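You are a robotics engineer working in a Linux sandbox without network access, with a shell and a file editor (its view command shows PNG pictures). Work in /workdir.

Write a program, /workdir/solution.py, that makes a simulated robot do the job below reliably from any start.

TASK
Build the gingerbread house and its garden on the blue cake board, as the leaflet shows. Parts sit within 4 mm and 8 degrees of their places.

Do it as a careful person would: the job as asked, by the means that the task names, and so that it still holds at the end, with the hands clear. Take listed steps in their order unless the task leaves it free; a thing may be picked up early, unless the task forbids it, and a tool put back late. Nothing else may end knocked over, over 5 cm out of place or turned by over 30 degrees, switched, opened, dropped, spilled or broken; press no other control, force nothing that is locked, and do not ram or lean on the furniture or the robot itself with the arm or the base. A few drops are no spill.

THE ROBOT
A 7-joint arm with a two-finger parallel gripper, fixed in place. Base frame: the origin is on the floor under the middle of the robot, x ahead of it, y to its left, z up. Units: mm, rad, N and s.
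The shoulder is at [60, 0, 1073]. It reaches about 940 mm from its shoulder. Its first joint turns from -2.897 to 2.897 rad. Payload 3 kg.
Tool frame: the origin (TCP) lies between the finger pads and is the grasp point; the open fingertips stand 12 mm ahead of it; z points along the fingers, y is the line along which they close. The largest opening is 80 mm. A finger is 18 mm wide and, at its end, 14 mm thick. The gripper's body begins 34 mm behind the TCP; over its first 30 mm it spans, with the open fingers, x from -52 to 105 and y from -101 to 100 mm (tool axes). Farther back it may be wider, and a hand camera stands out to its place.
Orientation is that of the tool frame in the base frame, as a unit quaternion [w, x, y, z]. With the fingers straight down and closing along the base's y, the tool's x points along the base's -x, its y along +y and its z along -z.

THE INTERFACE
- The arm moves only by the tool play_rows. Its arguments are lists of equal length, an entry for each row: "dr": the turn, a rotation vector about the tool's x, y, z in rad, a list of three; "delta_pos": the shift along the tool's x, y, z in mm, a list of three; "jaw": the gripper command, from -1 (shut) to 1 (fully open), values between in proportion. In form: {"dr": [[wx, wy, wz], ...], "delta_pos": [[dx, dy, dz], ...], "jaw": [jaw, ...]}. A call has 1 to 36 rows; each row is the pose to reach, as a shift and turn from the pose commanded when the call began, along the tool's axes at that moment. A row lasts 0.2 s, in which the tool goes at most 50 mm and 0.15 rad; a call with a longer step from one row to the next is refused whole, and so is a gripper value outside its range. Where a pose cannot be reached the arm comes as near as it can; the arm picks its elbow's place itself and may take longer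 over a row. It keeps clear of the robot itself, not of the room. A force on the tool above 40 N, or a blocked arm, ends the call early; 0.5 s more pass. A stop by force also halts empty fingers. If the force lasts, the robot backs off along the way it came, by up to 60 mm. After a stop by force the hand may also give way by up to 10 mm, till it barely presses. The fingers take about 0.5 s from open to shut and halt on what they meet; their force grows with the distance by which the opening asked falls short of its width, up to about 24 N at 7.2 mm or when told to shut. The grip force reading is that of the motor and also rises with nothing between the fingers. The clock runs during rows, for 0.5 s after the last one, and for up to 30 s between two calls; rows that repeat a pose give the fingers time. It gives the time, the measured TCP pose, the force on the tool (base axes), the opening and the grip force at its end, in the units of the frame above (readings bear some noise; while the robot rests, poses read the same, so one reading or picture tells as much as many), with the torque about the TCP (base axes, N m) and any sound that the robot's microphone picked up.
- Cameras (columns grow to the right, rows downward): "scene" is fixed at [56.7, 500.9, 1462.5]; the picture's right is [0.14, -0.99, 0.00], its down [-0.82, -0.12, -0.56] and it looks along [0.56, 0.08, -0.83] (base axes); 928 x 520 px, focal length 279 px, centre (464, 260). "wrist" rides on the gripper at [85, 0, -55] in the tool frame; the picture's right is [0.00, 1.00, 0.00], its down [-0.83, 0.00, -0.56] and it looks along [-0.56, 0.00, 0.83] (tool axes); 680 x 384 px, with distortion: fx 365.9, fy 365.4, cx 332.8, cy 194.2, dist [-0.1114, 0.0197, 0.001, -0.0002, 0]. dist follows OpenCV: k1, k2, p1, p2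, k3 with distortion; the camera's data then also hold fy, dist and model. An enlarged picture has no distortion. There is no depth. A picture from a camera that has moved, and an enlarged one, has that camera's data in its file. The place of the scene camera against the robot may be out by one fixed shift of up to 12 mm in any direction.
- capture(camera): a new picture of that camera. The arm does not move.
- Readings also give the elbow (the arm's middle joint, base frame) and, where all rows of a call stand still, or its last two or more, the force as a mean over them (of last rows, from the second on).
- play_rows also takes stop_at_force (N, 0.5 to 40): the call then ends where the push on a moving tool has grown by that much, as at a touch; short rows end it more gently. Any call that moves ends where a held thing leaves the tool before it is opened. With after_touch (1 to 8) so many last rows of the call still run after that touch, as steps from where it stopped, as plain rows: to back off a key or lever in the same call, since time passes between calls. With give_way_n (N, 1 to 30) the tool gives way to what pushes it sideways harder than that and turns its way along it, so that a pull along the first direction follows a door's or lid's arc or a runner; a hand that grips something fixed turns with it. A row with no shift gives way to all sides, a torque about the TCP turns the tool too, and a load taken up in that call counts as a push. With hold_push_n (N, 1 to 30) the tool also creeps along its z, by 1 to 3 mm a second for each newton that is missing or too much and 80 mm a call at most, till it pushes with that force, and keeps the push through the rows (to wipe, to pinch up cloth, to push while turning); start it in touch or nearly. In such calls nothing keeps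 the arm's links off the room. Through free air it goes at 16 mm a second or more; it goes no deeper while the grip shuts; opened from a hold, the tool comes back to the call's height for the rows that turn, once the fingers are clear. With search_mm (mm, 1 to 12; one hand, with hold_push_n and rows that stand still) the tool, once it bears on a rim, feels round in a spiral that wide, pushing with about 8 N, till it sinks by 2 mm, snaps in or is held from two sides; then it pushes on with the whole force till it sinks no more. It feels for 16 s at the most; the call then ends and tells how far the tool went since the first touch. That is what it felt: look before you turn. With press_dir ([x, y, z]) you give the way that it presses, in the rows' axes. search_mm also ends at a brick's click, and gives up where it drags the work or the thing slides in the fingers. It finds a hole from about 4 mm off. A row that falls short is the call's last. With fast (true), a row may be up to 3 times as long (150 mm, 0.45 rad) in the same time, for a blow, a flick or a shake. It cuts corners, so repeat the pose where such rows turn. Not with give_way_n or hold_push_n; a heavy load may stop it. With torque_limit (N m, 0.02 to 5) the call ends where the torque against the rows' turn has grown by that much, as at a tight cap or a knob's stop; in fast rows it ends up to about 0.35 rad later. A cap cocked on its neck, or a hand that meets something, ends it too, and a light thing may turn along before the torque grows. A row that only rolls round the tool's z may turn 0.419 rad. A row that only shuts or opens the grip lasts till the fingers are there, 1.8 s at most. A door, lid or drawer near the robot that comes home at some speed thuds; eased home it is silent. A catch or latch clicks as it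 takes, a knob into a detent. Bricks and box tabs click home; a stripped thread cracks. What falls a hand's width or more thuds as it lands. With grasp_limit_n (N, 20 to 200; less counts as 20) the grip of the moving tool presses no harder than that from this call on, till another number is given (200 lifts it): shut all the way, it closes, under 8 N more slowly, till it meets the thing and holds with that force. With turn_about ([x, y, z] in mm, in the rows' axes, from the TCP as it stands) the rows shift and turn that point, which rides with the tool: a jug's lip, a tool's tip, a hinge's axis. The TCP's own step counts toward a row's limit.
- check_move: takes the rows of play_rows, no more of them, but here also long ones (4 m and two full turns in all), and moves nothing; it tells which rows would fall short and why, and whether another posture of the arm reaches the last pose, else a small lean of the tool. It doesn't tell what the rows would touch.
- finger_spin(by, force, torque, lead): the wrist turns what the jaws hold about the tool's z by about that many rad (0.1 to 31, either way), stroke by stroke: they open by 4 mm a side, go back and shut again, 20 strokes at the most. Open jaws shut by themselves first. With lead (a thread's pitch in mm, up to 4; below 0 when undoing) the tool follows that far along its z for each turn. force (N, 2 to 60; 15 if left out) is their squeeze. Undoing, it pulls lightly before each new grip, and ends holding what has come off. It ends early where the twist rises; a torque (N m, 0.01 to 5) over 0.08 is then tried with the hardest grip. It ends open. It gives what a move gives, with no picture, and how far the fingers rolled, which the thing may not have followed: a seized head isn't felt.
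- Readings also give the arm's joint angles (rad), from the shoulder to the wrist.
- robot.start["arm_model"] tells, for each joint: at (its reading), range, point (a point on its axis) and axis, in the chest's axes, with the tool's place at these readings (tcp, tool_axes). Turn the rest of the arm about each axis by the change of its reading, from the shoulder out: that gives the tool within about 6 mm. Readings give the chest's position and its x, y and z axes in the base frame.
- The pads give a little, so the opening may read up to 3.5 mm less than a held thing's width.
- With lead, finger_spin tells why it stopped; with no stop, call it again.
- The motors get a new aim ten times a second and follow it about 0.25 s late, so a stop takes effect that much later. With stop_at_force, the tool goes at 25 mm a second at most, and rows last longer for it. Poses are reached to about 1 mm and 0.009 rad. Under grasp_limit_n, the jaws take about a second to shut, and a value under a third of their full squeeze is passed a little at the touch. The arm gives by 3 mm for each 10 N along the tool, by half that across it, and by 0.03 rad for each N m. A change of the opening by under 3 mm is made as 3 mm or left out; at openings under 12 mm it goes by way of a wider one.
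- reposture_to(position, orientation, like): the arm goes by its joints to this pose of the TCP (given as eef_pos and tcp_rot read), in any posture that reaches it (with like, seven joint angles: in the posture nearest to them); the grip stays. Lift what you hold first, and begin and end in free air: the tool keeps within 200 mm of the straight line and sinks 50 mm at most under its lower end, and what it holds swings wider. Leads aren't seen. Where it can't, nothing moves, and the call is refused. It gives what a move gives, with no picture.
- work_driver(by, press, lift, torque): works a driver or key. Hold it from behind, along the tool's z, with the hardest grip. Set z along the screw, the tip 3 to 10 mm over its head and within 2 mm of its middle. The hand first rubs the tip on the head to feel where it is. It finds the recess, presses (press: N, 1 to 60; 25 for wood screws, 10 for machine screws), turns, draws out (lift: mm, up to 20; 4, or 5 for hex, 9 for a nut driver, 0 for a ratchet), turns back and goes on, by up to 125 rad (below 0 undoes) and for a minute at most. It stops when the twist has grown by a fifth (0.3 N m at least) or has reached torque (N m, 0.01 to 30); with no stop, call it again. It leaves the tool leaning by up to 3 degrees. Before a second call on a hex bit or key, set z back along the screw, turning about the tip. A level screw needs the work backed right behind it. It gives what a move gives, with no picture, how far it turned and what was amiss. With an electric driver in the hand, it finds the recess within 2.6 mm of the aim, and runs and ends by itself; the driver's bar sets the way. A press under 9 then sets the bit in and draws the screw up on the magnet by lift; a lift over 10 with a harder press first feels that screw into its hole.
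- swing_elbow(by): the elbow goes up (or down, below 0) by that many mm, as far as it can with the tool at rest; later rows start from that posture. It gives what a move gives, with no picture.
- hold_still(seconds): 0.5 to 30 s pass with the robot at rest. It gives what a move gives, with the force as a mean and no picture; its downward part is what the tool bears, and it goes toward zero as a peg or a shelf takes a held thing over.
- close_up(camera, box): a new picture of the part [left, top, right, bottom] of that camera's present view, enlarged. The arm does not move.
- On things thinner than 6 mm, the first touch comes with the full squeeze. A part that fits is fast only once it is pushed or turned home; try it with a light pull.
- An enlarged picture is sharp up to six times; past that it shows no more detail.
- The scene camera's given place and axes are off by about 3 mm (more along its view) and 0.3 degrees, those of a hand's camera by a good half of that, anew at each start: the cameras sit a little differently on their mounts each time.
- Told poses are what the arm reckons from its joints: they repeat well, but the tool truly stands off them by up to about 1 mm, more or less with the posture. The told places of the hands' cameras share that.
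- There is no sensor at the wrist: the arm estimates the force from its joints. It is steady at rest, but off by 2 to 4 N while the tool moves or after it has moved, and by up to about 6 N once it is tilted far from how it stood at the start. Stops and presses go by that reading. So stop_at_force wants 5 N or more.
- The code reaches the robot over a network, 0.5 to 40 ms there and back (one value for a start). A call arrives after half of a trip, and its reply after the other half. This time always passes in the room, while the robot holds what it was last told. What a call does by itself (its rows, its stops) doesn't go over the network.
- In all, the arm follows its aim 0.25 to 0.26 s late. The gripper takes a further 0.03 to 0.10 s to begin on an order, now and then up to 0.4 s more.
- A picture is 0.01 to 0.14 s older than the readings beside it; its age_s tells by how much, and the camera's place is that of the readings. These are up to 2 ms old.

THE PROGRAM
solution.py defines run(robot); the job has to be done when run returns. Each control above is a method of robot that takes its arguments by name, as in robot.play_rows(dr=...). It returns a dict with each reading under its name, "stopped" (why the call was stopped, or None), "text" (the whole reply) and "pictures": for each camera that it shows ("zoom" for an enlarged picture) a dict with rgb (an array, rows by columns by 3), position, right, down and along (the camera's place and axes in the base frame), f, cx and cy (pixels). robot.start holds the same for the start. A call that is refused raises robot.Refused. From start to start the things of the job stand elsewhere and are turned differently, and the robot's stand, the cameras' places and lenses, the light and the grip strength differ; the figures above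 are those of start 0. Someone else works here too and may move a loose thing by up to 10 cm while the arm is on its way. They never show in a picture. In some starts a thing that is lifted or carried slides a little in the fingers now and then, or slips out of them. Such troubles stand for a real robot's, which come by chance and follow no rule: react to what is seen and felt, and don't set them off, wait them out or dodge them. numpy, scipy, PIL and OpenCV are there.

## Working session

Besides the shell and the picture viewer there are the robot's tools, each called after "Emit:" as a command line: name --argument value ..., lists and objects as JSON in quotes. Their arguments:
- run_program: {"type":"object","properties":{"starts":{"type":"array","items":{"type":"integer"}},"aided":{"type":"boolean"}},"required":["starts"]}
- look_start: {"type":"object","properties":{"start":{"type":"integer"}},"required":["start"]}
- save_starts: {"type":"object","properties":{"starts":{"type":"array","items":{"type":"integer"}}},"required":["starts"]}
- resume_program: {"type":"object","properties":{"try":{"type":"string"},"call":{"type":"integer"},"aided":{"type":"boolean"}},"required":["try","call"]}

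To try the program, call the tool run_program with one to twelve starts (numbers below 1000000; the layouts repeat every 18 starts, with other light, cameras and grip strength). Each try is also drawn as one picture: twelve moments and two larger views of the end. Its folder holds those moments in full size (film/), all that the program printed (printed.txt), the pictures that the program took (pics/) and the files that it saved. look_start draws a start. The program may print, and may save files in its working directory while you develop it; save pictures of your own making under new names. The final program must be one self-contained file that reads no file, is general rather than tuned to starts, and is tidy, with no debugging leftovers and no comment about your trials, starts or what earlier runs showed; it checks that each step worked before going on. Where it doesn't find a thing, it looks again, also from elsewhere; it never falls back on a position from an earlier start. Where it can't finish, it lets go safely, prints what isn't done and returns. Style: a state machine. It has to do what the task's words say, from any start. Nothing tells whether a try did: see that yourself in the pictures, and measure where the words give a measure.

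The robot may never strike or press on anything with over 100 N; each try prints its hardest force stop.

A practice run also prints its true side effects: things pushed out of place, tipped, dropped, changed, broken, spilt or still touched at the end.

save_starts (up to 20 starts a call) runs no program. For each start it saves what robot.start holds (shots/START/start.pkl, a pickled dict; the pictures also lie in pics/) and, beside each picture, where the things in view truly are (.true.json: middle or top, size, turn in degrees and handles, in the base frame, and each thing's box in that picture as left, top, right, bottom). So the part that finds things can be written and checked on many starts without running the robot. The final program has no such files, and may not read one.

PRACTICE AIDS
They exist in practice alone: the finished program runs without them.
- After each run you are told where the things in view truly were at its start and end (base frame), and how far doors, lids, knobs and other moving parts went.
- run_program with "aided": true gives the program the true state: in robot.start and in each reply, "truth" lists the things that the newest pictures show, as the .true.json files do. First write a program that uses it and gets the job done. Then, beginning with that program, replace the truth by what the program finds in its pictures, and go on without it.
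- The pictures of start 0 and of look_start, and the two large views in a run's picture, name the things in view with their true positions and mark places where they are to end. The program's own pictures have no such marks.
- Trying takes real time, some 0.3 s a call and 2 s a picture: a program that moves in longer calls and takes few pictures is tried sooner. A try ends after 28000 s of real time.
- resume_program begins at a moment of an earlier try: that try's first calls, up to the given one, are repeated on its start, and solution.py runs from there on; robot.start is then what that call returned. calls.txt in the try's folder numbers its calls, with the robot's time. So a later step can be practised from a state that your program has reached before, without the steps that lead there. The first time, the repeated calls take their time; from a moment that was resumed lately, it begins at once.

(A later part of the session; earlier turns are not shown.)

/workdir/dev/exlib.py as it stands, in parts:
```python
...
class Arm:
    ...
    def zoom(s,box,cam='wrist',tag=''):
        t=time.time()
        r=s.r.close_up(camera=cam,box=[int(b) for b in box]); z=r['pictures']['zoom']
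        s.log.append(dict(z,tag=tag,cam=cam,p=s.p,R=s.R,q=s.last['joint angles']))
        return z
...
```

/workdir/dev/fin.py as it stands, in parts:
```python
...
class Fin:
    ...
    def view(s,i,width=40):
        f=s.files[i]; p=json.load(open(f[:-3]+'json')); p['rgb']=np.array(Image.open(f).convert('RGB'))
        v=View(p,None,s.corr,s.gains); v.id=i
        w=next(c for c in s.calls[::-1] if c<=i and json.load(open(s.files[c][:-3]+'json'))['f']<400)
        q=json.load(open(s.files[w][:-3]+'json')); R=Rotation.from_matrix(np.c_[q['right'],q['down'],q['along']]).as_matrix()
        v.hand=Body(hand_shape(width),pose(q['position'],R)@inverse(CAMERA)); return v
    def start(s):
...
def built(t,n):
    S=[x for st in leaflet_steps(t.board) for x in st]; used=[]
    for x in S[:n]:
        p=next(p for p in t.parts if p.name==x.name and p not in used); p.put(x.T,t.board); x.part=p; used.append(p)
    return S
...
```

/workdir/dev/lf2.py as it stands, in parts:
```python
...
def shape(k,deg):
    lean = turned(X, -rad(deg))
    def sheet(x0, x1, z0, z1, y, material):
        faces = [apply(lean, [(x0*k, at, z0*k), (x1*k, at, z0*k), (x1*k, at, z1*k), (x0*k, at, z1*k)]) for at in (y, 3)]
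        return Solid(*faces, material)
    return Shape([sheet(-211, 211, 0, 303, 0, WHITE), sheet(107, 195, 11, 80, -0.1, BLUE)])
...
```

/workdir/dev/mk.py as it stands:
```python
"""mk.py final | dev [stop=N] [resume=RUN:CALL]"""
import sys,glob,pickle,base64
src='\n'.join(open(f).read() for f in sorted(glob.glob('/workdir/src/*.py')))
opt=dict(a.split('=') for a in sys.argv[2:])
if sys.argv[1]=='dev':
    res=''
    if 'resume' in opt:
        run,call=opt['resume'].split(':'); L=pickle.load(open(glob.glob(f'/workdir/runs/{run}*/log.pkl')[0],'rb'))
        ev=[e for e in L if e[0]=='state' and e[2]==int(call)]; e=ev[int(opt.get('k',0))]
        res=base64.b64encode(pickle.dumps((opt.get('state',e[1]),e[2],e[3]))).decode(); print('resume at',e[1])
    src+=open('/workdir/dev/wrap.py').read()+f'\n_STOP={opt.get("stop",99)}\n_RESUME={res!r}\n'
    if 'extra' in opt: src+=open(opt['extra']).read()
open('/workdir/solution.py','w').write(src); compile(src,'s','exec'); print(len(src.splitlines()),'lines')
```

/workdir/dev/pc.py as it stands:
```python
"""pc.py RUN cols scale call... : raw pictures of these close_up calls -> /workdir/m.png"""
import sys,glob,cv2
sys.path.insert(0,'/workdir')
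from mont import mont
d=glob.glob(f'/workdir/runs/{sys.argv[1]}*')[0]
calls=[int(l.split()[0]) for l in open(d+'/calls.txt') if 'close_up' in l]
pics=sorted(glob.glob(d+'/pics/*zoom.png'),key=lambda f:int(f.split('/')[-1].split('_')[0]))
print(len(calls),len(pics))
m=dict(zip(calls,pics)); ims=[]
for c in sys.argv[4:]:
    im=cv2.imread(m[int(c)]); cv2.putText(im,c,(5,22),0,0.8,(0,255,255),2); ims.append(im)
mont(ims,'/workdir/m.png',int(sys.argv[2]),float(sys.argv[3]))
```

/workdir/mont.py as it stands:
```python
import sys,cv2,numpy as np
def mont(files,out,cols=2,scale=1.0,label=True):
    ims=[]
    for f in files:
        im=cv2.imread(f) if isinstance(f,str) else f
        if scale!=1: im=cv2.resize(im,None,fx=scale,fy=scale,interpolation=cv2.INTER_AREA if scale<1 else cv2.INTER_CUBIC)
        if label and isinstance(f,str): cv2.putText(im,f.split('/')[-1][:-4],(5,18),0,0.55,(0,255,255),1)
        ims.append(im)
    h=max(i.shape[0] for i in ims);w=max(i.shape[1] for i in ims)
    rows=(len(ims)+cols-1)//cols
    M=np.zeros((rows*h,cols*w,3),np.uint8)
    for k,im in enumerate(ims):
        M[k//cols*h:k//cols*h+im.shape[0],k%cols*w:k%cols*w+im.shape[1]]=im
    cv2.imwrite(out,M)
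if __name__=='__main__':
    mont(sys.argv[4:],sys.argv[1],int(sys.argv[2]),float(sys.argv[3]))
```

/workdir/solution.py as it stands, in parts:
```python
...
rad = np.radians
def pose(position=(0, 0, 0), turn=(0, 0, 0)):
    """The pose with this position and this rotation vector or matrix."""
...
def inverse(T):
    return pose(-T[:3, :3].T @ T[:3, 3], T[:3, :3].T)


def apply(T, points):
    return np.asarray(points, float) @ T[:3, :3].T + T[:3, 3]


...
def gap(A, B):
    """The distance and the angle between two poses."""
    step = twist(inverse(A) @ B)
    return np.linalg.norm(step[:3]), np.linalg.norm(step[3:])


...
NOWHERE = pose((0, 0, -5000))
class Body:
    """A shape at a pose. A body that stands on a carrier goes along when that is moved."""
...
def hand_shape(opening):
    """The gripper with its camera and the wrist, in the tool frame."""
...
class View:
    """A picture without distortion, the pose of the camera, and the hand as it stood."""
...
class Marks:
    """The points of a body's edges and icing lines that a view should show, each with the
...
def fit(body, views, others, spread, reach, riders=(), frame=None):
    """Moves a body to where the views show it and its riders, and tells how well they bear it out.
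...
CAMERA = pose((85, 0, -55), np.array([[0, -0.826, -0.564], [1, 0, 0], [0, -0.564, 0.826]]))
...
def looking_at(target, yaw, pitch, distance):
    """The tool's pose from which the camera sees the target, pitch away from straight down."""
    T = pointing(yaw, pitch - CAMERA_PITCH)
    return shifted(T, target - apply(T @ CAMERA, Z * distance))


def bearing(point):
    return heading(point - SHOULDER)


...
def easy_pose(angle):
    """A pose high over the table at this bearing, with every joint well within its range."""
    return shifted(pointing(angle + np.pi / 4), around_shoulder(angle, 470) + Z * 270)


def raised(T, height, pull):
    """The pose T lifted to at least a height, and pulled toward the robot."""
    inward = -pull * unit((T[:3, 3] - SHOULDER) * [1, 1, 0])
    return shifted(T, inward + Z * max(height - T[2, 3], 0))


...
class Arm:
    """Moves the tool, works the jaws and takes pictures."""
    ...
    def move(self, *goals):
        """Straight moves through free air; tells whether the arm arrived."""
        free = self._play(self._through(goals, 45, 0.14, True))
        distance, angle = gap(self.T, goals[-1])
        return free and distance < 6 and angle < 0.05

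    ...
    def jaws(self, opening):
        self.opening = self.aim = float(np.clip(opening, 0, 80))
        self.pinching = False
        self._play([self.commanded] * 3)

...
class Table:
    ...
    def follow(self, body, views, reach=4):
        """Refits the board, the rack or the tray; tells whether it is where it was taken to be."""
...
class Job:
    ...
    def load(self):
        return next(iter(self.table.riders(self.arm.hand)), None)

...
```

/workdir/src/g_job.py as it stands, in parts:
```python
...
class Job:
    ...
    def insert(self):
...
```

View /workdir/m.png

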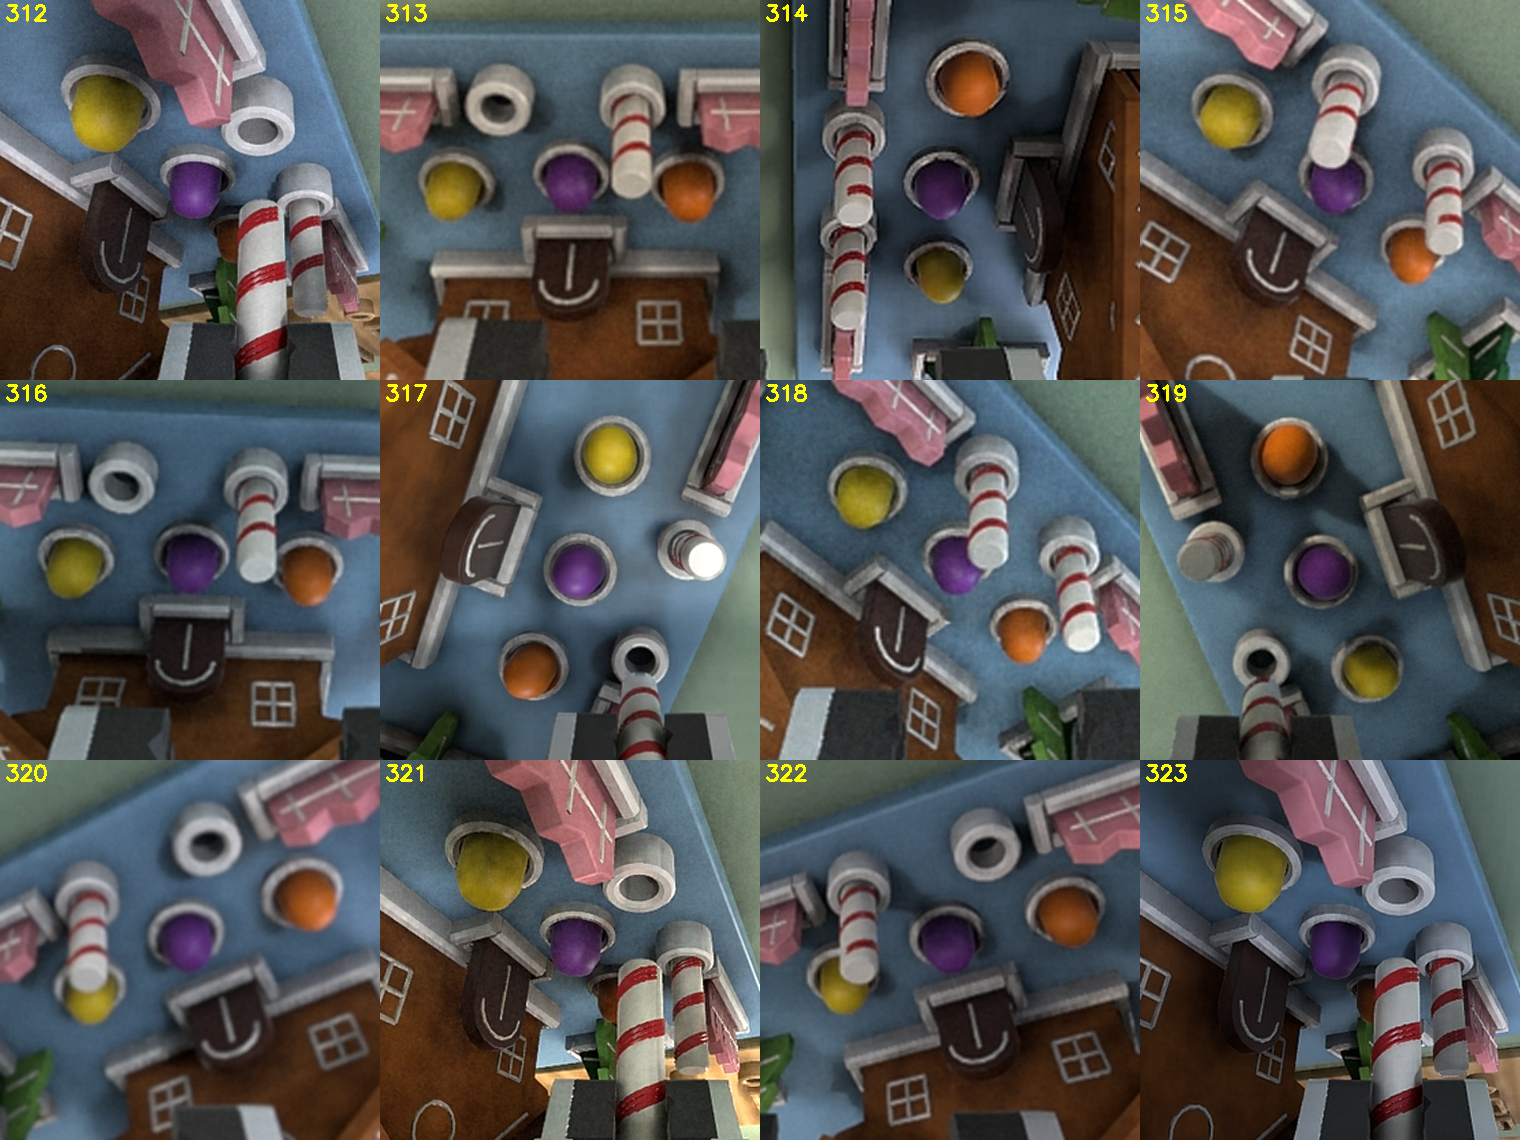

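```bash
cd /workdir; python3 - <<'E'
import glob
for d in sorted(glob.glob('runs/063_start*')):
    L=[l.split() for l in open(d+'/calls.txt') if l[0].isdigit()]
    ev=[]
    for i in range(30,len(L)-1):
        # a search: three single pictures from three places, then a pause for thought
        pics=[j for j in range(i-14,i+1) if L[j][3]=='close_up']
        if L[i][3]=='close_up' and float(L[i+1][1])-float(L[i][1])>4 and L[i+1][3]=='check_move': ev.append('%s@%.0f'%(L[i][0],float(L[i][1])))
    print(d[-3:],L[-1][:2],*ev)
E
python3 dev/mk.py final >/dev/null; python3 - <<'E'
src=open('/tmp/final_063.py').read()
src+='''

def run(robot):
    arm=Arm(robot); seen={}
    def note():
        for x in robot.capture(camera='wrist')['truth']: seen[x['name'],tuple(x['centre'])]=x
    note(); b=[x for x in seen.values() if x['name']=='cake board'] or [x for x in robot.capture(camera='scene')['truth'] if x['name']=='cake board']
    B=pose(b[0]['centre'],Z*rad(b[0]['yaw']))
    for at in ((0,-55,10),(-46,-52,10),(46,-52,10),(0,40,120)):
        p=apply(B,at); T=looking_at(p,bearing(p)+0.5,0.1,260 if at[2]<50 else 200); arm.move(raised(arm.T,1020,0),raised(T,1020,0),T); note()
    arm.move(easy_pose(bearing(B[:3,3])))
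    for x in seen.values():
        if any(k in x['name'] for k in ('gum','chim','wall')): print(x['name'],apply(inverse(B),x['centre']).round(1),'tilt',x['tilt'])
'''
open('/workdir/solution.py','w').write(src)
E
tail -2 runs/063_start322/calls.txt
```

```text
312 ['845', '1299.4'] 255@421 292@494 422@691 514@833 556@899 603@961 767@1168 809@1237
313 ['812', '1259.3'] 251@404 291@479 366@603 405@661 504@823 542@885 581@942 735@1136 775@1202
314 ['843', '1348.2'] 89@170 248@409 267@439 275@469 311@555 533@885 570@945 606@998 766@1210 804@1285
315 ['864', '1300.9'] 259@432 300@502 379@620 417@677 515@835 557@896 596@948 776@1174 821@1245
316 ['867', '1384.5'] 251@423 282@471 290@503 326@588 545@918 583@975 621@1026 788@1238 825@1316
317 ['848', '1343.6'] 55@113 252@408 289@481 300@508 308@538 527@889 567@956 604@1010 704@1134 774@1222 809@1285
318 ['881', '1309.4'] 245@400 281@471 361@590 404@658 515@815 551@870 801@1185 841@1250
319 ['929', '1504.0'] 90@173 196@340 204@360 283@502 318@567 436@752 545@925 583@990 627@1051 773@1241 781@1267 851@1363 888@1436
320 ['871', '1365.8'] 96@186 246@416 254@442 292@511 334@587 506@856 561@935 598@988 636@1039 795@1245 831@1304
321 ['1059', '1661.9'] 258@423 294@493 607@975 615@1000 707@1158 746@1224 787@1286 979@1536 1019@1600
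322 ['886', '1346.0'] 94@175 262@421 302@497 424@676 531@831 549@873 558@889 597@953 636@1004 814@1230 848@1289
323 ['856', '1327.0'] 56@119 177@300 236@391 245@422 285@507 320@561 540@882 584@947 620@998 773@1190 816@1261
885 1343.5 s check_move
886 1346.0 s play_rows
```

```bash
cd /workdir; python3 - <<'E'
import glob,re
for d in sorted(glob.glob('runs/063_start*')):
    L=[l.split() for l in open(d+'/calls.txt') if l[0].isdigit()]
    s=''.join({'check_move':'c','play_rows':'r','close_up':'p','swing_elbow':'e','reposture_to':'j','hold_still':'h'}.get(l[3],'?') for l in L)
    ev=[(L[m.start()][0],L[m.end()-1][0],L[m.start()][1]) for m in re.finditer(r'(?:c[crej]*[rej]p(?!p)){3,}',s) if m.start()>26]
    print(d[-3:],'searches',ev,'hold',s.count('h'),'reposture',s.count('j'))
E
```

```text
312 searches [] hold 0 reposture 1
313 searches [] hold 0 reposture 0
314 searches [('258', '267', '423.2')] hold 0 reposture 0
315 searches [] hold 0 reposture 0
316 searches [('269', '282', '449.5')] hold 0 reposture 0
317 searches [('290', '300', '487.1')] hold 0 reposture 0
318 searches [] hold 0 reposture 1
319 searches [('187', '196', '325.1'), ('758', '773', '1215.4')] hold 0 reposture 0
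320 searches [('237', '246', '399.9')] hold 0 reposture 0
321 searches [('598', '607', '959.5')] hold 0 reposture 0
322 searches [('538', '549', '852.3')] hold 0 reposture 0
323 searches [('225', '236', '371.2')] hold 0 reposture 0
```

Emit:
resume_program --try "063_start322" --call 886 --aided true

```text
start 322: the program ran to its end; ended at 1361 s after 10 calls; force stops 0; side effects: none; picture: runs/064_start322/film.png
truly, at the start (base frame, mm): cake board middle [498.0, 461.0, 754.0], turned -46.0 degrees; gingerbread gable middle [282.0, 695.0, 802.0], turned -44.0 degrees; gingerbread wall middle [190.0, 709.0, 779.0], turned -44.0 degrees; gingerbread roof middle [698.0, 311.0, 757.0], turned -46.0 degrees; dark tree biscuit middle [100.0, 649.0, 785.0], turned -44.0 degrees; pale tree biscuit middle [136.0, 688.0, 789.0], turned -44.0 degrees; fence wafer middle [63.0, 611.0, 767.0], turned -44.0 degrees; candy stick middle [221.0, 533.0, 778.0], turned -44.0 degrees; gingerbread gable middle [290.0, 761.0, 802.0], turned -44.0 degrees; gingerbread wall middle [271.0, 632.0, 779.0], turned -44.0 degrees; gingerbread roof middle [775.0, 232.0, 757.0], turned -46.0 degrees; dark tree biscuit middle [165.0, 587.0, 785.0], turned -44.0 degrees; pale tree biscuit middle [202.0, 625.0, 789.0], turned -44.0 degrees; fence wafer middle [128.0, 549.0, 767.0], turned -44.0 degrees; candy stick middle [258.0, 572.0, 778.0], turned -44.0 degrees; chocolate door middle [185.0, 495.0, 773.0], turned -44.0 degrees
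truly, at the end (base frame, mm): cake board middle [498.0, 461.0, 754.0], turned -46.0 degrees; gingerbread gable middle [496.0, 460.0, 806.0], turned -47.0 degrees; gingerbread wall middle [492.0, 527.0, 783.0], turned -136.0 degrees; gingerbread roof middle [556.0, 458.0, 843.0], turned -47.0 degrees; dark tree biscuit middle [406.0, 522.0, 789.0], turned 43.0 degrees; pale tree biscuit middle [407.0, 522.0, 793.0], turned -47.0 degrees; fence wafer middle [377.0, 455.0, 771.0], turned 134.0 degrees; candy stick middle [448.0, 380.0, 782.0], turned -114.0 degrees; gingerbread gable middle [557.0, 518.0, 806.0], turned -46.0 degrees; gingerbread wall middle [562.0, 451.0, 783.0], turned -136.0 degrees; gingerbread roof middle [498.0, 519.0, 843.0], turned 133.0 degrees; dark tree biscuit middle [553.0, 366.0, 789.0], turned -137.0 degrees; pale tree biscuit middle [553.0, 366.0, 793.0], turned 133.0 degrees; fence wafer middle [485.0, 342.0, 771.0], turned 133.0 degrees; candy stick middle [414.0, 415.0, 782.0], turned -69.0 degrees; chocolate door middle [482.0, 446.0, 777.0], turned 134.0 degrees
gingerbread wall [-51.6  41.5  29. ] tilt 0
gingerbread wall [51.7 39.1 29. ] tilt 0
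```

```bash
cd /workdir; ls runs/064_start322/pics | grep png | tail; python3 - <<'E'
import glob,cv2,sys
sys.path.insert(0,'/workdir'); from mont import mont
F=sorted(glob.glob('runs/064_start322/pics/*wrist.png'))
ims=[cv2.imread(f) for f in F[-10:]]
for i,f in zip(ims,F[-10:]): cv2.putText(i,f.split('/')[-1][:3],(5,20),0,0.7,(0,255,255),2)
mont(ims,'/workdir/m0.png',3,0.75)
E
cat > /tmp/ev.py <<'E'
import glob,cv2,os,sys
sys.path.insert(0,'/workdir'); from mont import mont
ims=[]
for run,a,b in (('314',258,267),('316',269,282),('317',290,300),('319',187,196),('319',758,773),('320',237,246),('321',598,607),('322',538,549),('323',225,236)):
    d='/workdir/runs/063_start'+run
    calls=[int(l.split()[0]) for l in open(d+'/calls.txt') if 'close_up' in l]
    F=dict(zip(calls,sorted(glob.glob(d+'/pics/*zoom.png'),key=lambda f:int(os.path.basename(f).split('_')[0]))))
    pre=[c for c in calls if c<a][-3:]; mid=[c for c in calls if a<=c<=b][:1]; post=[c for c in calls if c>b][1:2]
    for c in [pre[0],pre[2]]+mid+post:
        im=cv2.resize(cv2.imread(F[c]),(680,384)); cv2.putText(im,f'{run}:{c}',(5,30),0,1.1,(0,255,255),2); ims.append(im)
mont(ims,'/workdir/m1.png',4,0.5)
E
python3 /tmp/ev.py
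```

```text
948_wrist.png
950_wrist.png
952_wrist.png
954_wrist.png
956_wrist.png
```

View /workdir/m0.png

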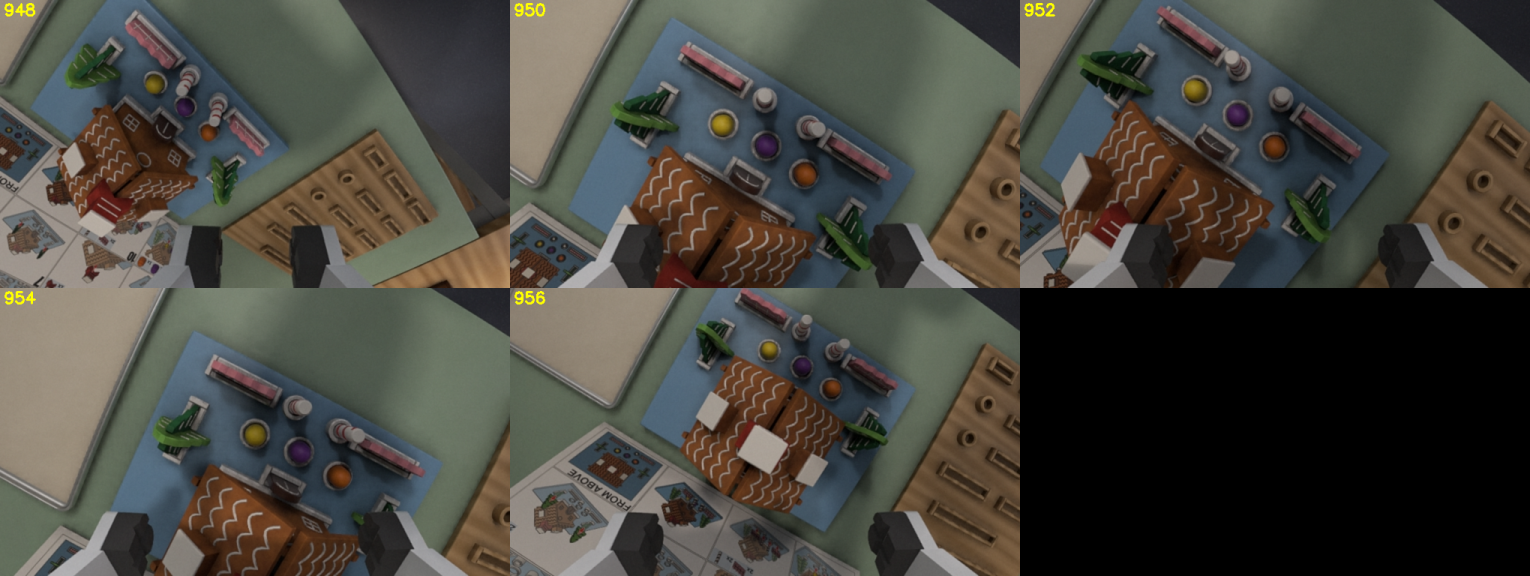

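View /workdir/m1.png

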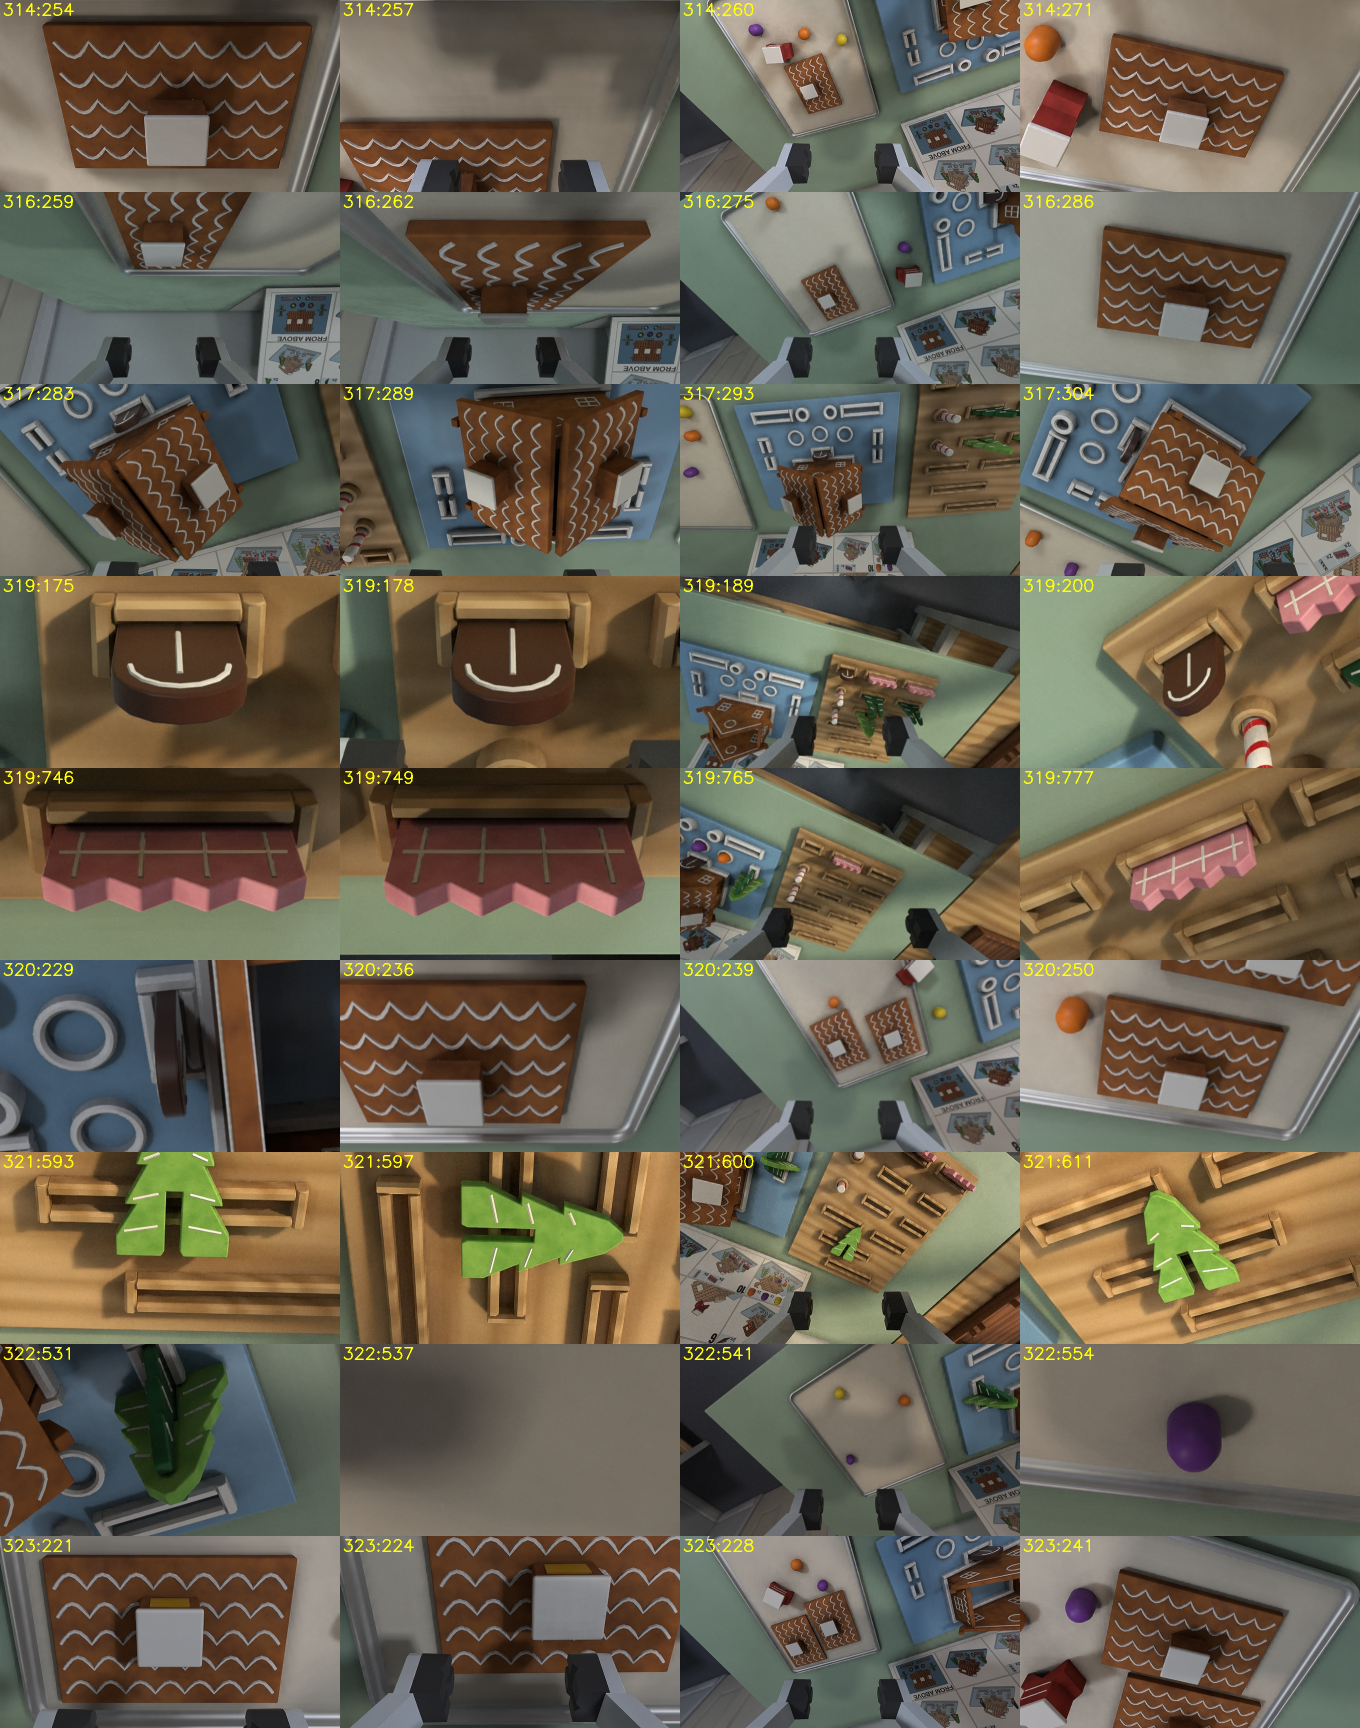

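```bash
cd /workdir; cp /tmp/final_063.py solution.py; cat > dev/e322.py <<'E'
from fin import *
f=Fin('063_start322'); t=f.start(); S=built(t,18)
whole=[c for c in f.calls[1:] if json.load(open(f.files[c][:-3]+'json'))['f']<400]
V=[f.view(c,26) for c in whole[-8:]]
for g in sorted(glob.glob('/workdir/runs/064_start322/pics/*wrist.png'))[-5:]:
    p=json.load(open(g[:-3]+'json')); im=np.array(Image.open(g).convert('RGB'))
    K=np.array([[p['f'],0,p['cx']],[0,p['fy'],p['cy']],[0,0,1]]); K2=np.array([[p['f'],0,p['cx']],[0,p['f'],p['cy']],[0,0,1]])
    p['rgb']=cv2.undistort(im,K,np.array(p['dist']),None,K2); v=View(p,None,f.corr,f.gains); v.hand=Body(hand_shape(80),v.told@inverse(CAMERA)); V.append(v)
for name,W in (('overhead',V[-5:]),('all',V)):
    t.follow(t.board,W,6)
    for s in S:
        if 'gumdrop' in s.name or s.name=='chimney':
            p=s.part; p.T=s.T; su=fit(p,W,t.bodies,(3,3,3,0.1,0.1,0.1),5); l=inverse(s.T)@p.T; off=p.centre-apply(s.T,p.shape.centre)
            print(name,s.name,'%.2f'%su,off.round(1),'tilt %.0f'%np.degrees(np.arccos(min(l[2,2],1))))
E
./py e322.py; python3 dev/pc.py 063_start321 6 0.4 $(awk '$4=="close_up" && $1>=495 && $1<=600 {print $1}' runs/063_start321/calls.txt)
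```

```text
overhead chimney 0.60 [-0.4  0.5  0. ] tilt 1
overhead orange gumdrop 0.83 [-0.7 -0.   0.2] tilt 2
overhead purple gumdrop 0.56 [-0.5 -1.1 -1.8] tilt 11
overhead yellow gumdrop 0.83 [ 0.   0.8 -0. ] tilt 5
all chimney 0.62 [-0.1  1.  -0.5] tilt 1
all orange gumdrop 0.80 [-0.8  0.1 -0.2] tilt 0
all purple gumdrop 0.69 [-0.9  0.1 -1.6] tilt 11
all yellow gumdrop 0.79 [0.  0.6 0.1] tilt 1
312 312
```

View /workdir/m.png

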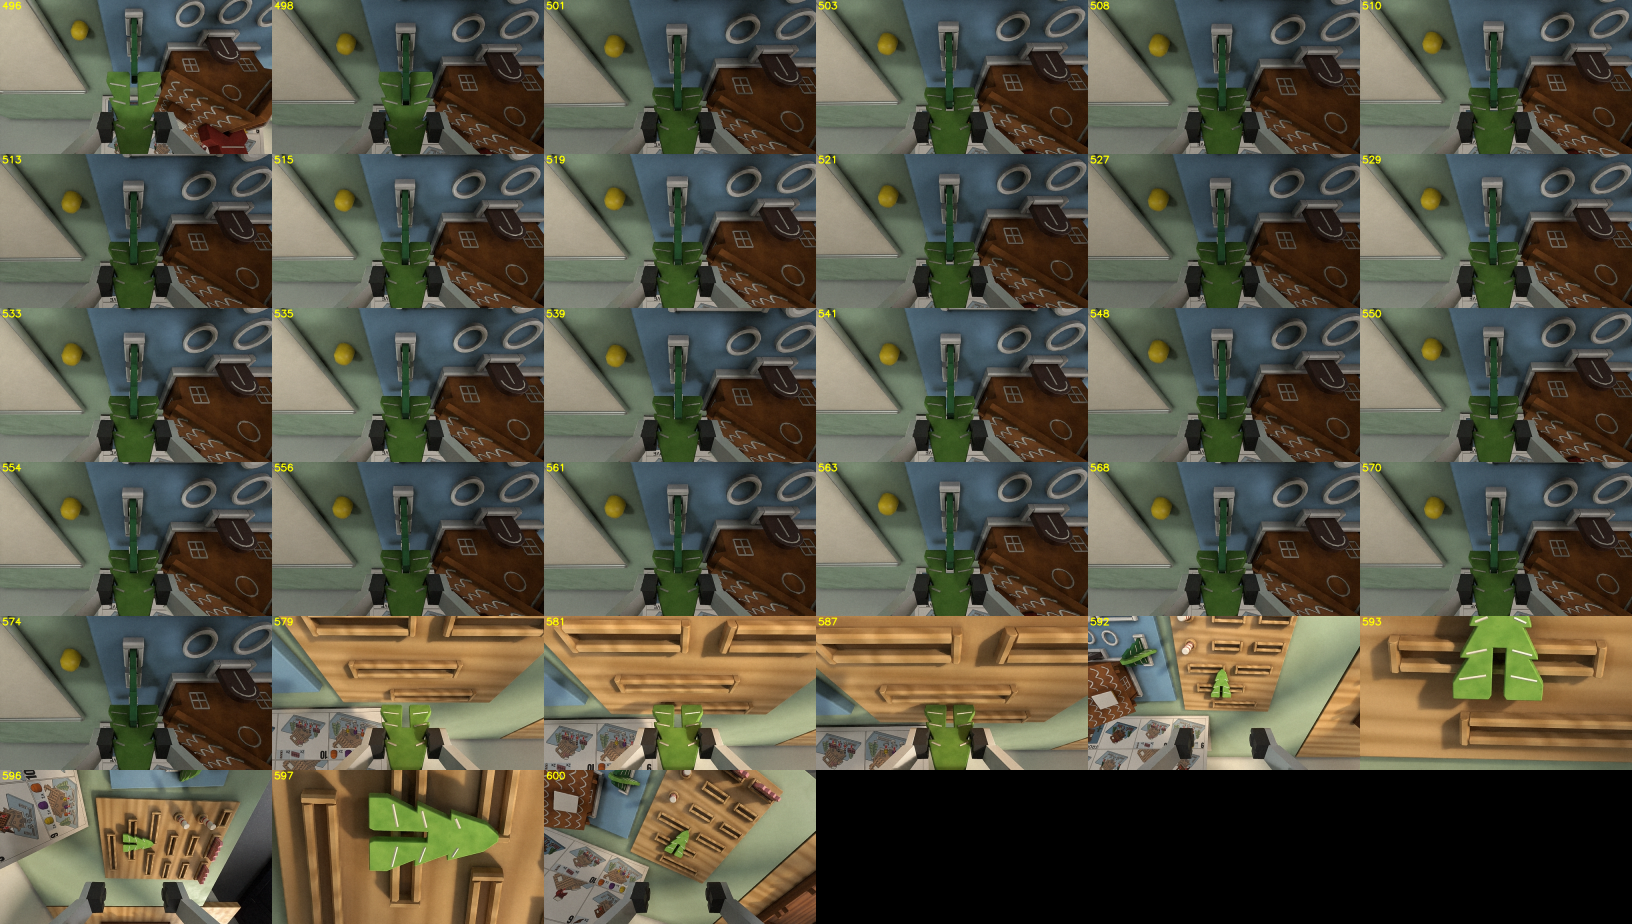

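```bash
cd /workdir; python3 - <<'E'
src=open('/tmp/final_063.py').read()
src+='''

def run(robot):
    arm=Arm(robot); seen={}
    def note(r):
        for x in r.get('truth',[]): seen[x['name'],tuple(x['centre'])]=x
    note(robot.capture(camera='scene')); b=[x for x in seen.values() if x['name']=='cake board']
    B=pose(b[0]['centre'],Z*rad(b[0]['yaw'])); arm.jaws(80)
    p=apply(B,(0,-56,10))
    for swing,pitch,d in ((0.5,0.05,230),(1.5,0.75,230),(0.3,0.6,260),(-1.3,0.75,230)):
        T=looking_at(p,bearing(p)+swing,pitch,d); ok=arm.move(raised(arm.T,1020,0),raised(T,1020,0),T)
        note(robot.close_up(camera='wrist',box=[193,115,473,273])); note(robot.close_up(camera='wrist',box=[276,162,390,226]))
        r=robot.play_rows(dr=[[0,0,0]],delta_pos=[[0,0,0]],jaw=[1]); note(r)
    arm.move(raised(arm.T,1020,0),easy_pose(bearing(B[:3,3])))
    for x in seen.values():
        if any(k in x['name'] for k in ('gum','chim')): print(x['name'],apply(inverse(B),x['centre']).round(1),'tilt',x['tilt'])
'''
open('/workdir/solution.py','w').write(src)
E
```

```text
(no output)
```

Emit:
resume_program --try "063_start322" --call 886 --aided true

```text
start 322: the program ran to its end; ended at 1382 s after 21 calls; force stops 0; side effects: none; picture: runs/065_start322/film.png
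truly, at the start (base frame, mm): cake board middle [498.0, 461.0, 754.0], turned -46.0 degrees; gingerbread gable middle [282.0, 695.0, 802.0], turned -44.0 degrees; gingerbread wall middle [190.0, 709.0, 779.0], turned -44.0 degrees; gingerbread roof middle [698.0, 311.0, 757.0], turned -46.0 degrees; dark tree biscuit middle [100.0, 649.0, 785.0], turned -44.0 degrees; pale tree biscuit middle [136.0, 688.0, 789.0], turned -44.0 degrees; fence wafer middle [63.0, 611.0, 767.0], turned -44.0 degrees; candy stick middle [221.0, 533.0, 778.0], turned -44.0 degrees; gingerbread gable middle [290.0, 761.0, 802.0], turned -44.0 degrees; gingerbread wall middle [271.0, 632.0, 779.0], turned -44.0 degrees; gingerbread roof middle [775.0, 232.0, 757.0], turned -46.0 degrees; dark tree biscuit middle [165.0, 587.0, 785.0], turned -44.0 degrees; pale tree biscuit middle [202.0, 625.0, 789.0], turned -44.0 degrees; fence wafer middle [128.0, 549.0, 767.0], turned -44.0 degrees; candy stick middle [258.0, 572.0, 778.0], turned -44.0 degrees; chocolate door middle [185.0, 495.0, 773.0], turned -44.0 degrees
truly, at the end (base frame, mm): cake board middle [498.0, 461.0, 754.0], turned -46.0 degrees; gingerbread gable middle [496.0, 460.0, 806.0], turned -47.0 degrees; gingerbread wall middle [492.0, 527.0, 783.0], turned -136.0 degrees; gingerbread roof middle [556.0, 458.0, 843.0], turned -47.0 degrees; dark tree biscuit middle [406.0, 522.0, 789.0], turned 43.0 degrees; pale tree biscuit middle [407.0, 522.0, 793.0], turned -47.0 degrees; fence wafer middle [377.0, 455.0, 771.0], turned 134.0 degrees; candy stick middle [448.0, 380.0, 782.0], turned -114.0 degrees; gingerbread gable middle [557.0, 518.0, 806.0], turned -46.0 degrees; gingerbread wall middle [562.0, 451.0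, 783.0], turned -136.0 degrees; gingerbread roof middle [498.0, 519.0, 843.0], turned 133.0 degrees; dark tree biscuit middle [553.0, 366.0, 789.0], turned -137.0 degrees; pale tree biscuit middle [553.0, 366.0, 793.0], turned 133.0 degrees; fence wafer middle [485.0, 342.0, 771.0], turned 133.0 degrees; candy stick middle [414.0, 415.0, 782.0], turned -69.0 degrees; chocolate door middle [482.0, 446.0, 777.0], turned 134.0 degrees
```

```bash
cd /workdir; cp /tmp/final_063.py solution.py; python3 - <<'E'
import glob,cv2,sys,os,numpy as np
sys.path.insert(0,'/workdir'); from mont import mont
d=sorted(glob.glob('runs/06[5-9]_start322'))[-1]
F=sorted(glob.glob(d+'/pics/*zoom.png'),key=lambda f:int(os.path.basename(f).split('_')[0]))[-8:]
mont([np.clip(cv2.resize(cv2.imread(f),(680,384))*1.7,0,255).astype(np.uint8) for f in F],'/workdir/m.png',2,0.9)
E
```

```text
(no output)
```

View /workdir/m.png

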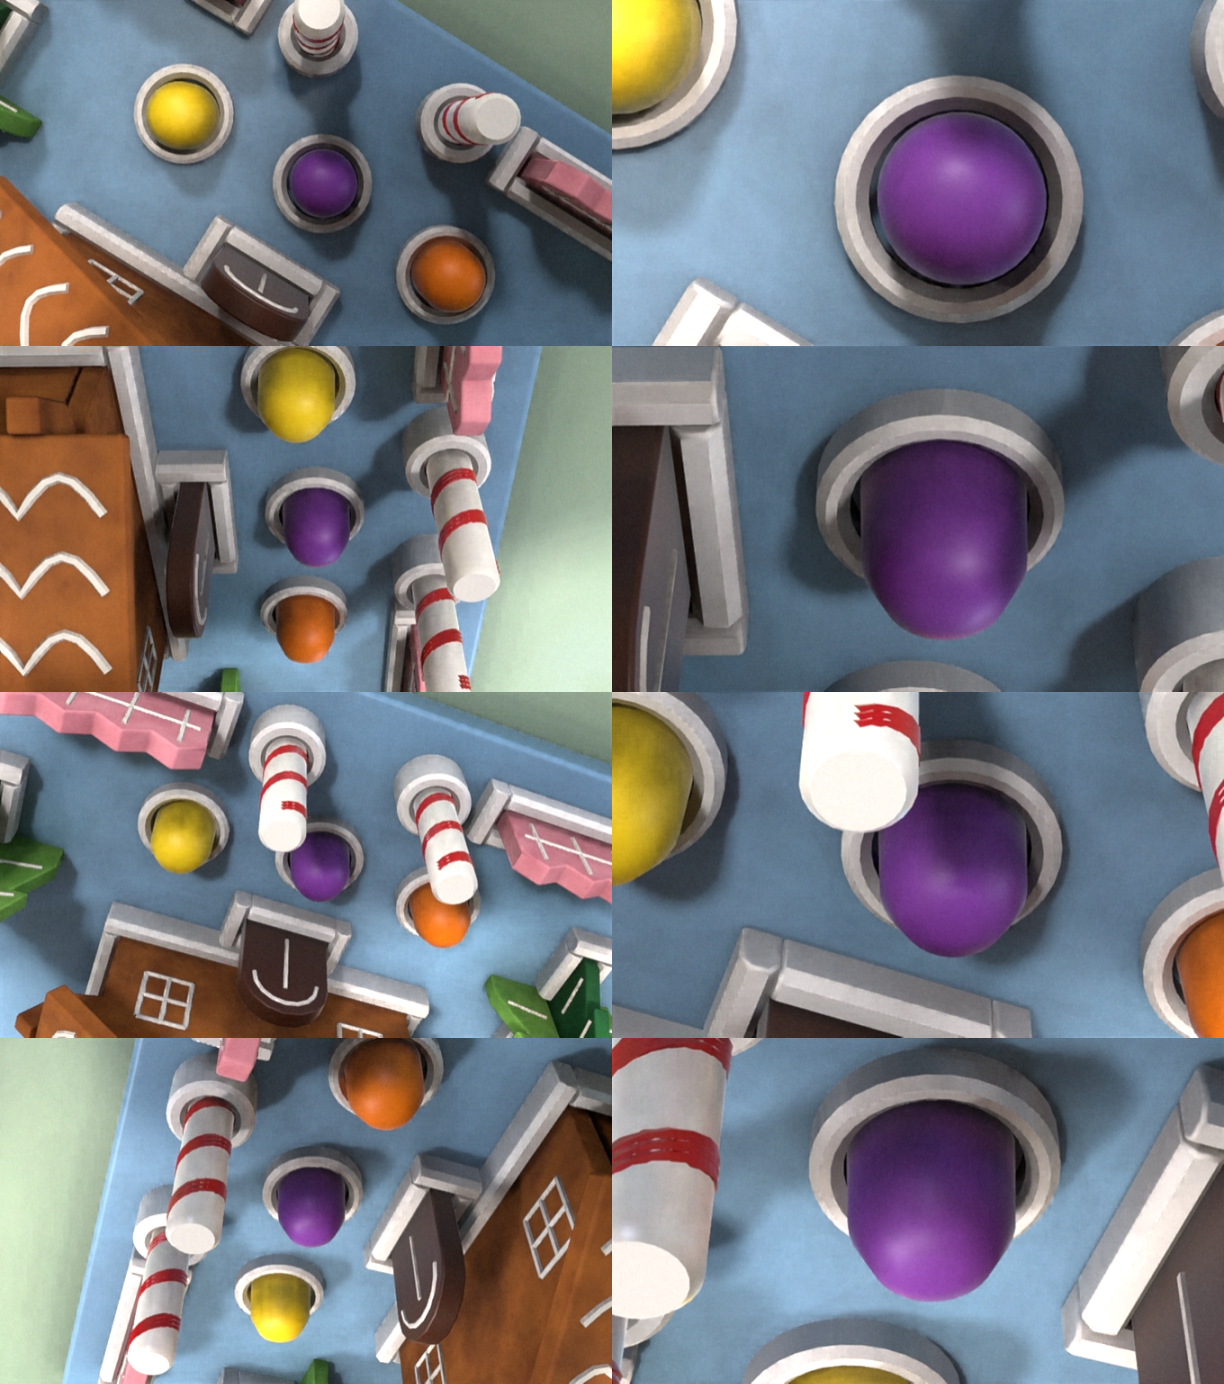

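```bash
cd /workdir; cat > dev/e322b.py <<'E'
from fin import *
import multiprocessing as mp
f=Fin('063_start322'); t=f.start(); S=built(t,18); V=[]
for g in sorted(glob.glob('/workdir/runs/065_start322/pics/*zoom.png'),key=lambda f:int(os.path.basename(f).split('_')[0]))[-8:]:
    p=json.load(open(g[:-3]+'json')); p['rgb']=np.array(Image.open(g).convert('RGB'))
    v=View(p,None,f.corr,f.gains); v.hand=Body(hand_shape(80),NOWHERE); V.append(v)
t.follow(t.board,V[::2],6)
for s in S:
    if 'gumdrop' in s.name:
        p=s.part; p.T=s.T; su=fit(p,V,t.bodies,(3,3,3,0.1,0.1,0.1),5); l=inverse(s.T)@p.T
        print(s.name,'%.2f'%su,(p.centre-apply(s.T,p.shape.centre)).round(1),'tilt %.0f'%np.degrees(np.arccos(min(l[2,2],1))))
def one(run):
    f=Fin(run); t=f.start(); S=built(t,5); out=[]
    whole=[c for c in f.calls[1:] if json.load(open(f.files[c][:-3]+'json'))['f']<400]
    W=[f.view(c,35) for c in whole if 150<c<262]; t.follow(t.board,W[2:8],6)
    for s in S[2:4]:
        p=s.part; p.T=s.T
        best=sorted(W,key=lambda v:-(lambda m:(m.qualities*(np.abs(m.offsets)<4)).max(1).sum() if len(m) else 0)(Marks(v,p,t.bodies,4)))[:3]
        su=fit(p,best,t.bodies,(3,3,3,0.1,0.1,0.1),5); out.append('wall %.2f d%.1f a%.0f'%(su,np.linalg.norm(p.centre-apply(s.T,p.shape.centre)),np.degrees(gap(p.T,s.T)[1])))
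    return run,*out
with mp.Pool(2) as p:
    for x in p.imap(one,['063_start%d'%k for k in range(312,324)]): print(*x,flush=True)
E
OMP_NUM_THREADS=1 timeout 560 ./py e322b.py
echo; cmp solution.py runs/063_start312/solution.py && echo "solution.py = the file of run 063"
awk 'length>120' solution.py | wc -l; grep -n -i -E "truth|open\(|pickle|start [0-9]|trial|debug|TODO|sleep" solution.py; grep -n "print(" solution.py; sed -n 1,32p solution.py
```

```text
orange gumdrop 0.65 [-0.3 -0.1  0.3] tilt 1
purple gumdrop 0.76 [-0.1 -0.3  0.6] tilt 1
yellow gumdrop 0.78 [0.1 0.4 0.7] tilt 2
063_start312 wall 0.78 d0.8 a0 wall 0.77 d1.1 a0
063_start313 wall 0.75 d1.4 a0 wall 0.76 d0.7 a0
063_start314 wall 0.81 d1.2 a1 wall 0.80 d0.3 a0
063_start315 wall 0.77 d1.8 a0 wall 0.80 d1.7 a1
063_start316 wall 0.73 d1.3 a0 wall 0.77 d0.8 a0
063_start317 wall 0.71 d1.1 a0 wall 0.73 d0.9 a0
063_start318 wall 0.76 d0.8 a1 wall 0.80 d0.8 a1
063_start319 wall 0.77 d0.9 a0 wall 0.72 d1.7 a1
063_start320 wall 0.70 d0.6 a0 wall 0.84 d0.8 a0
063_start321 wall 0.79 d1.3 a1 wall 0.73 d0.3 a1
063_start322 wall 0.76 d1.3 a1 wall 0.78 d0.6 a0
063_start323 wall 0.76 d1.5 a1 wall 0.61 d1.0 a2

solution.py = the file of run 063
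0
1648:    def trials(self, part, views, guesses, fits):
1669:        return self.adopt(part, *max(self.trials(part, views, [guess], fits_for(part)), key=lambda pair: pair[0]))
1689:        found = [(0, NOWHERE), *self.trials(part, views, guesses + sightings(upright, False, 2), fits_for(part)),
1690:                 *self.trials(part, views, askew, ANYHOW)]
1693:        return self.adopt(part, *best([*found, *self.trials(part, views, flips, ANYHOW)]))
1776:            print(f'The robot refused a call: {refusal}')
2224:        print('Not done: ' + ', '.join(undone) if undone else 'The house and its garden are built.')
"""Builds the gingerbread house and its garden on the cake board, in the leaflet's order.

Every thing is known by its shape, and found by fitting that shape to the pictures of
the hand's camera. Lengths are in mm and angles in rad; a pose is a 4 x 4 matrix.
"""
import functools
import heapq
import itertools
from dataclasses import dataclass, replace

import cv2
import numpy as np
from scipy.spatial import KDTree
from scipy.spatial.distance import cdist
from scipy.spatial.transform import Rotation

# ---------------------------------------------------------------------------- geometry

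X, Y, Z = np.eye(3)
rad = np.radians


def pose(position=(0, 0, 0), turn=(0, 0, 0)):
    """The pose with this position and this rotation vector or matrix."""
    T = np.eye(4)
    turn = np.asarray(turn, float)
    T[:3, :3] = turn if turn.ndim == 2 else Rotation.from_rotvec(turn).as_matrix()
    T[:3, 3] = position
    return T


def turned(axis, angle):
```

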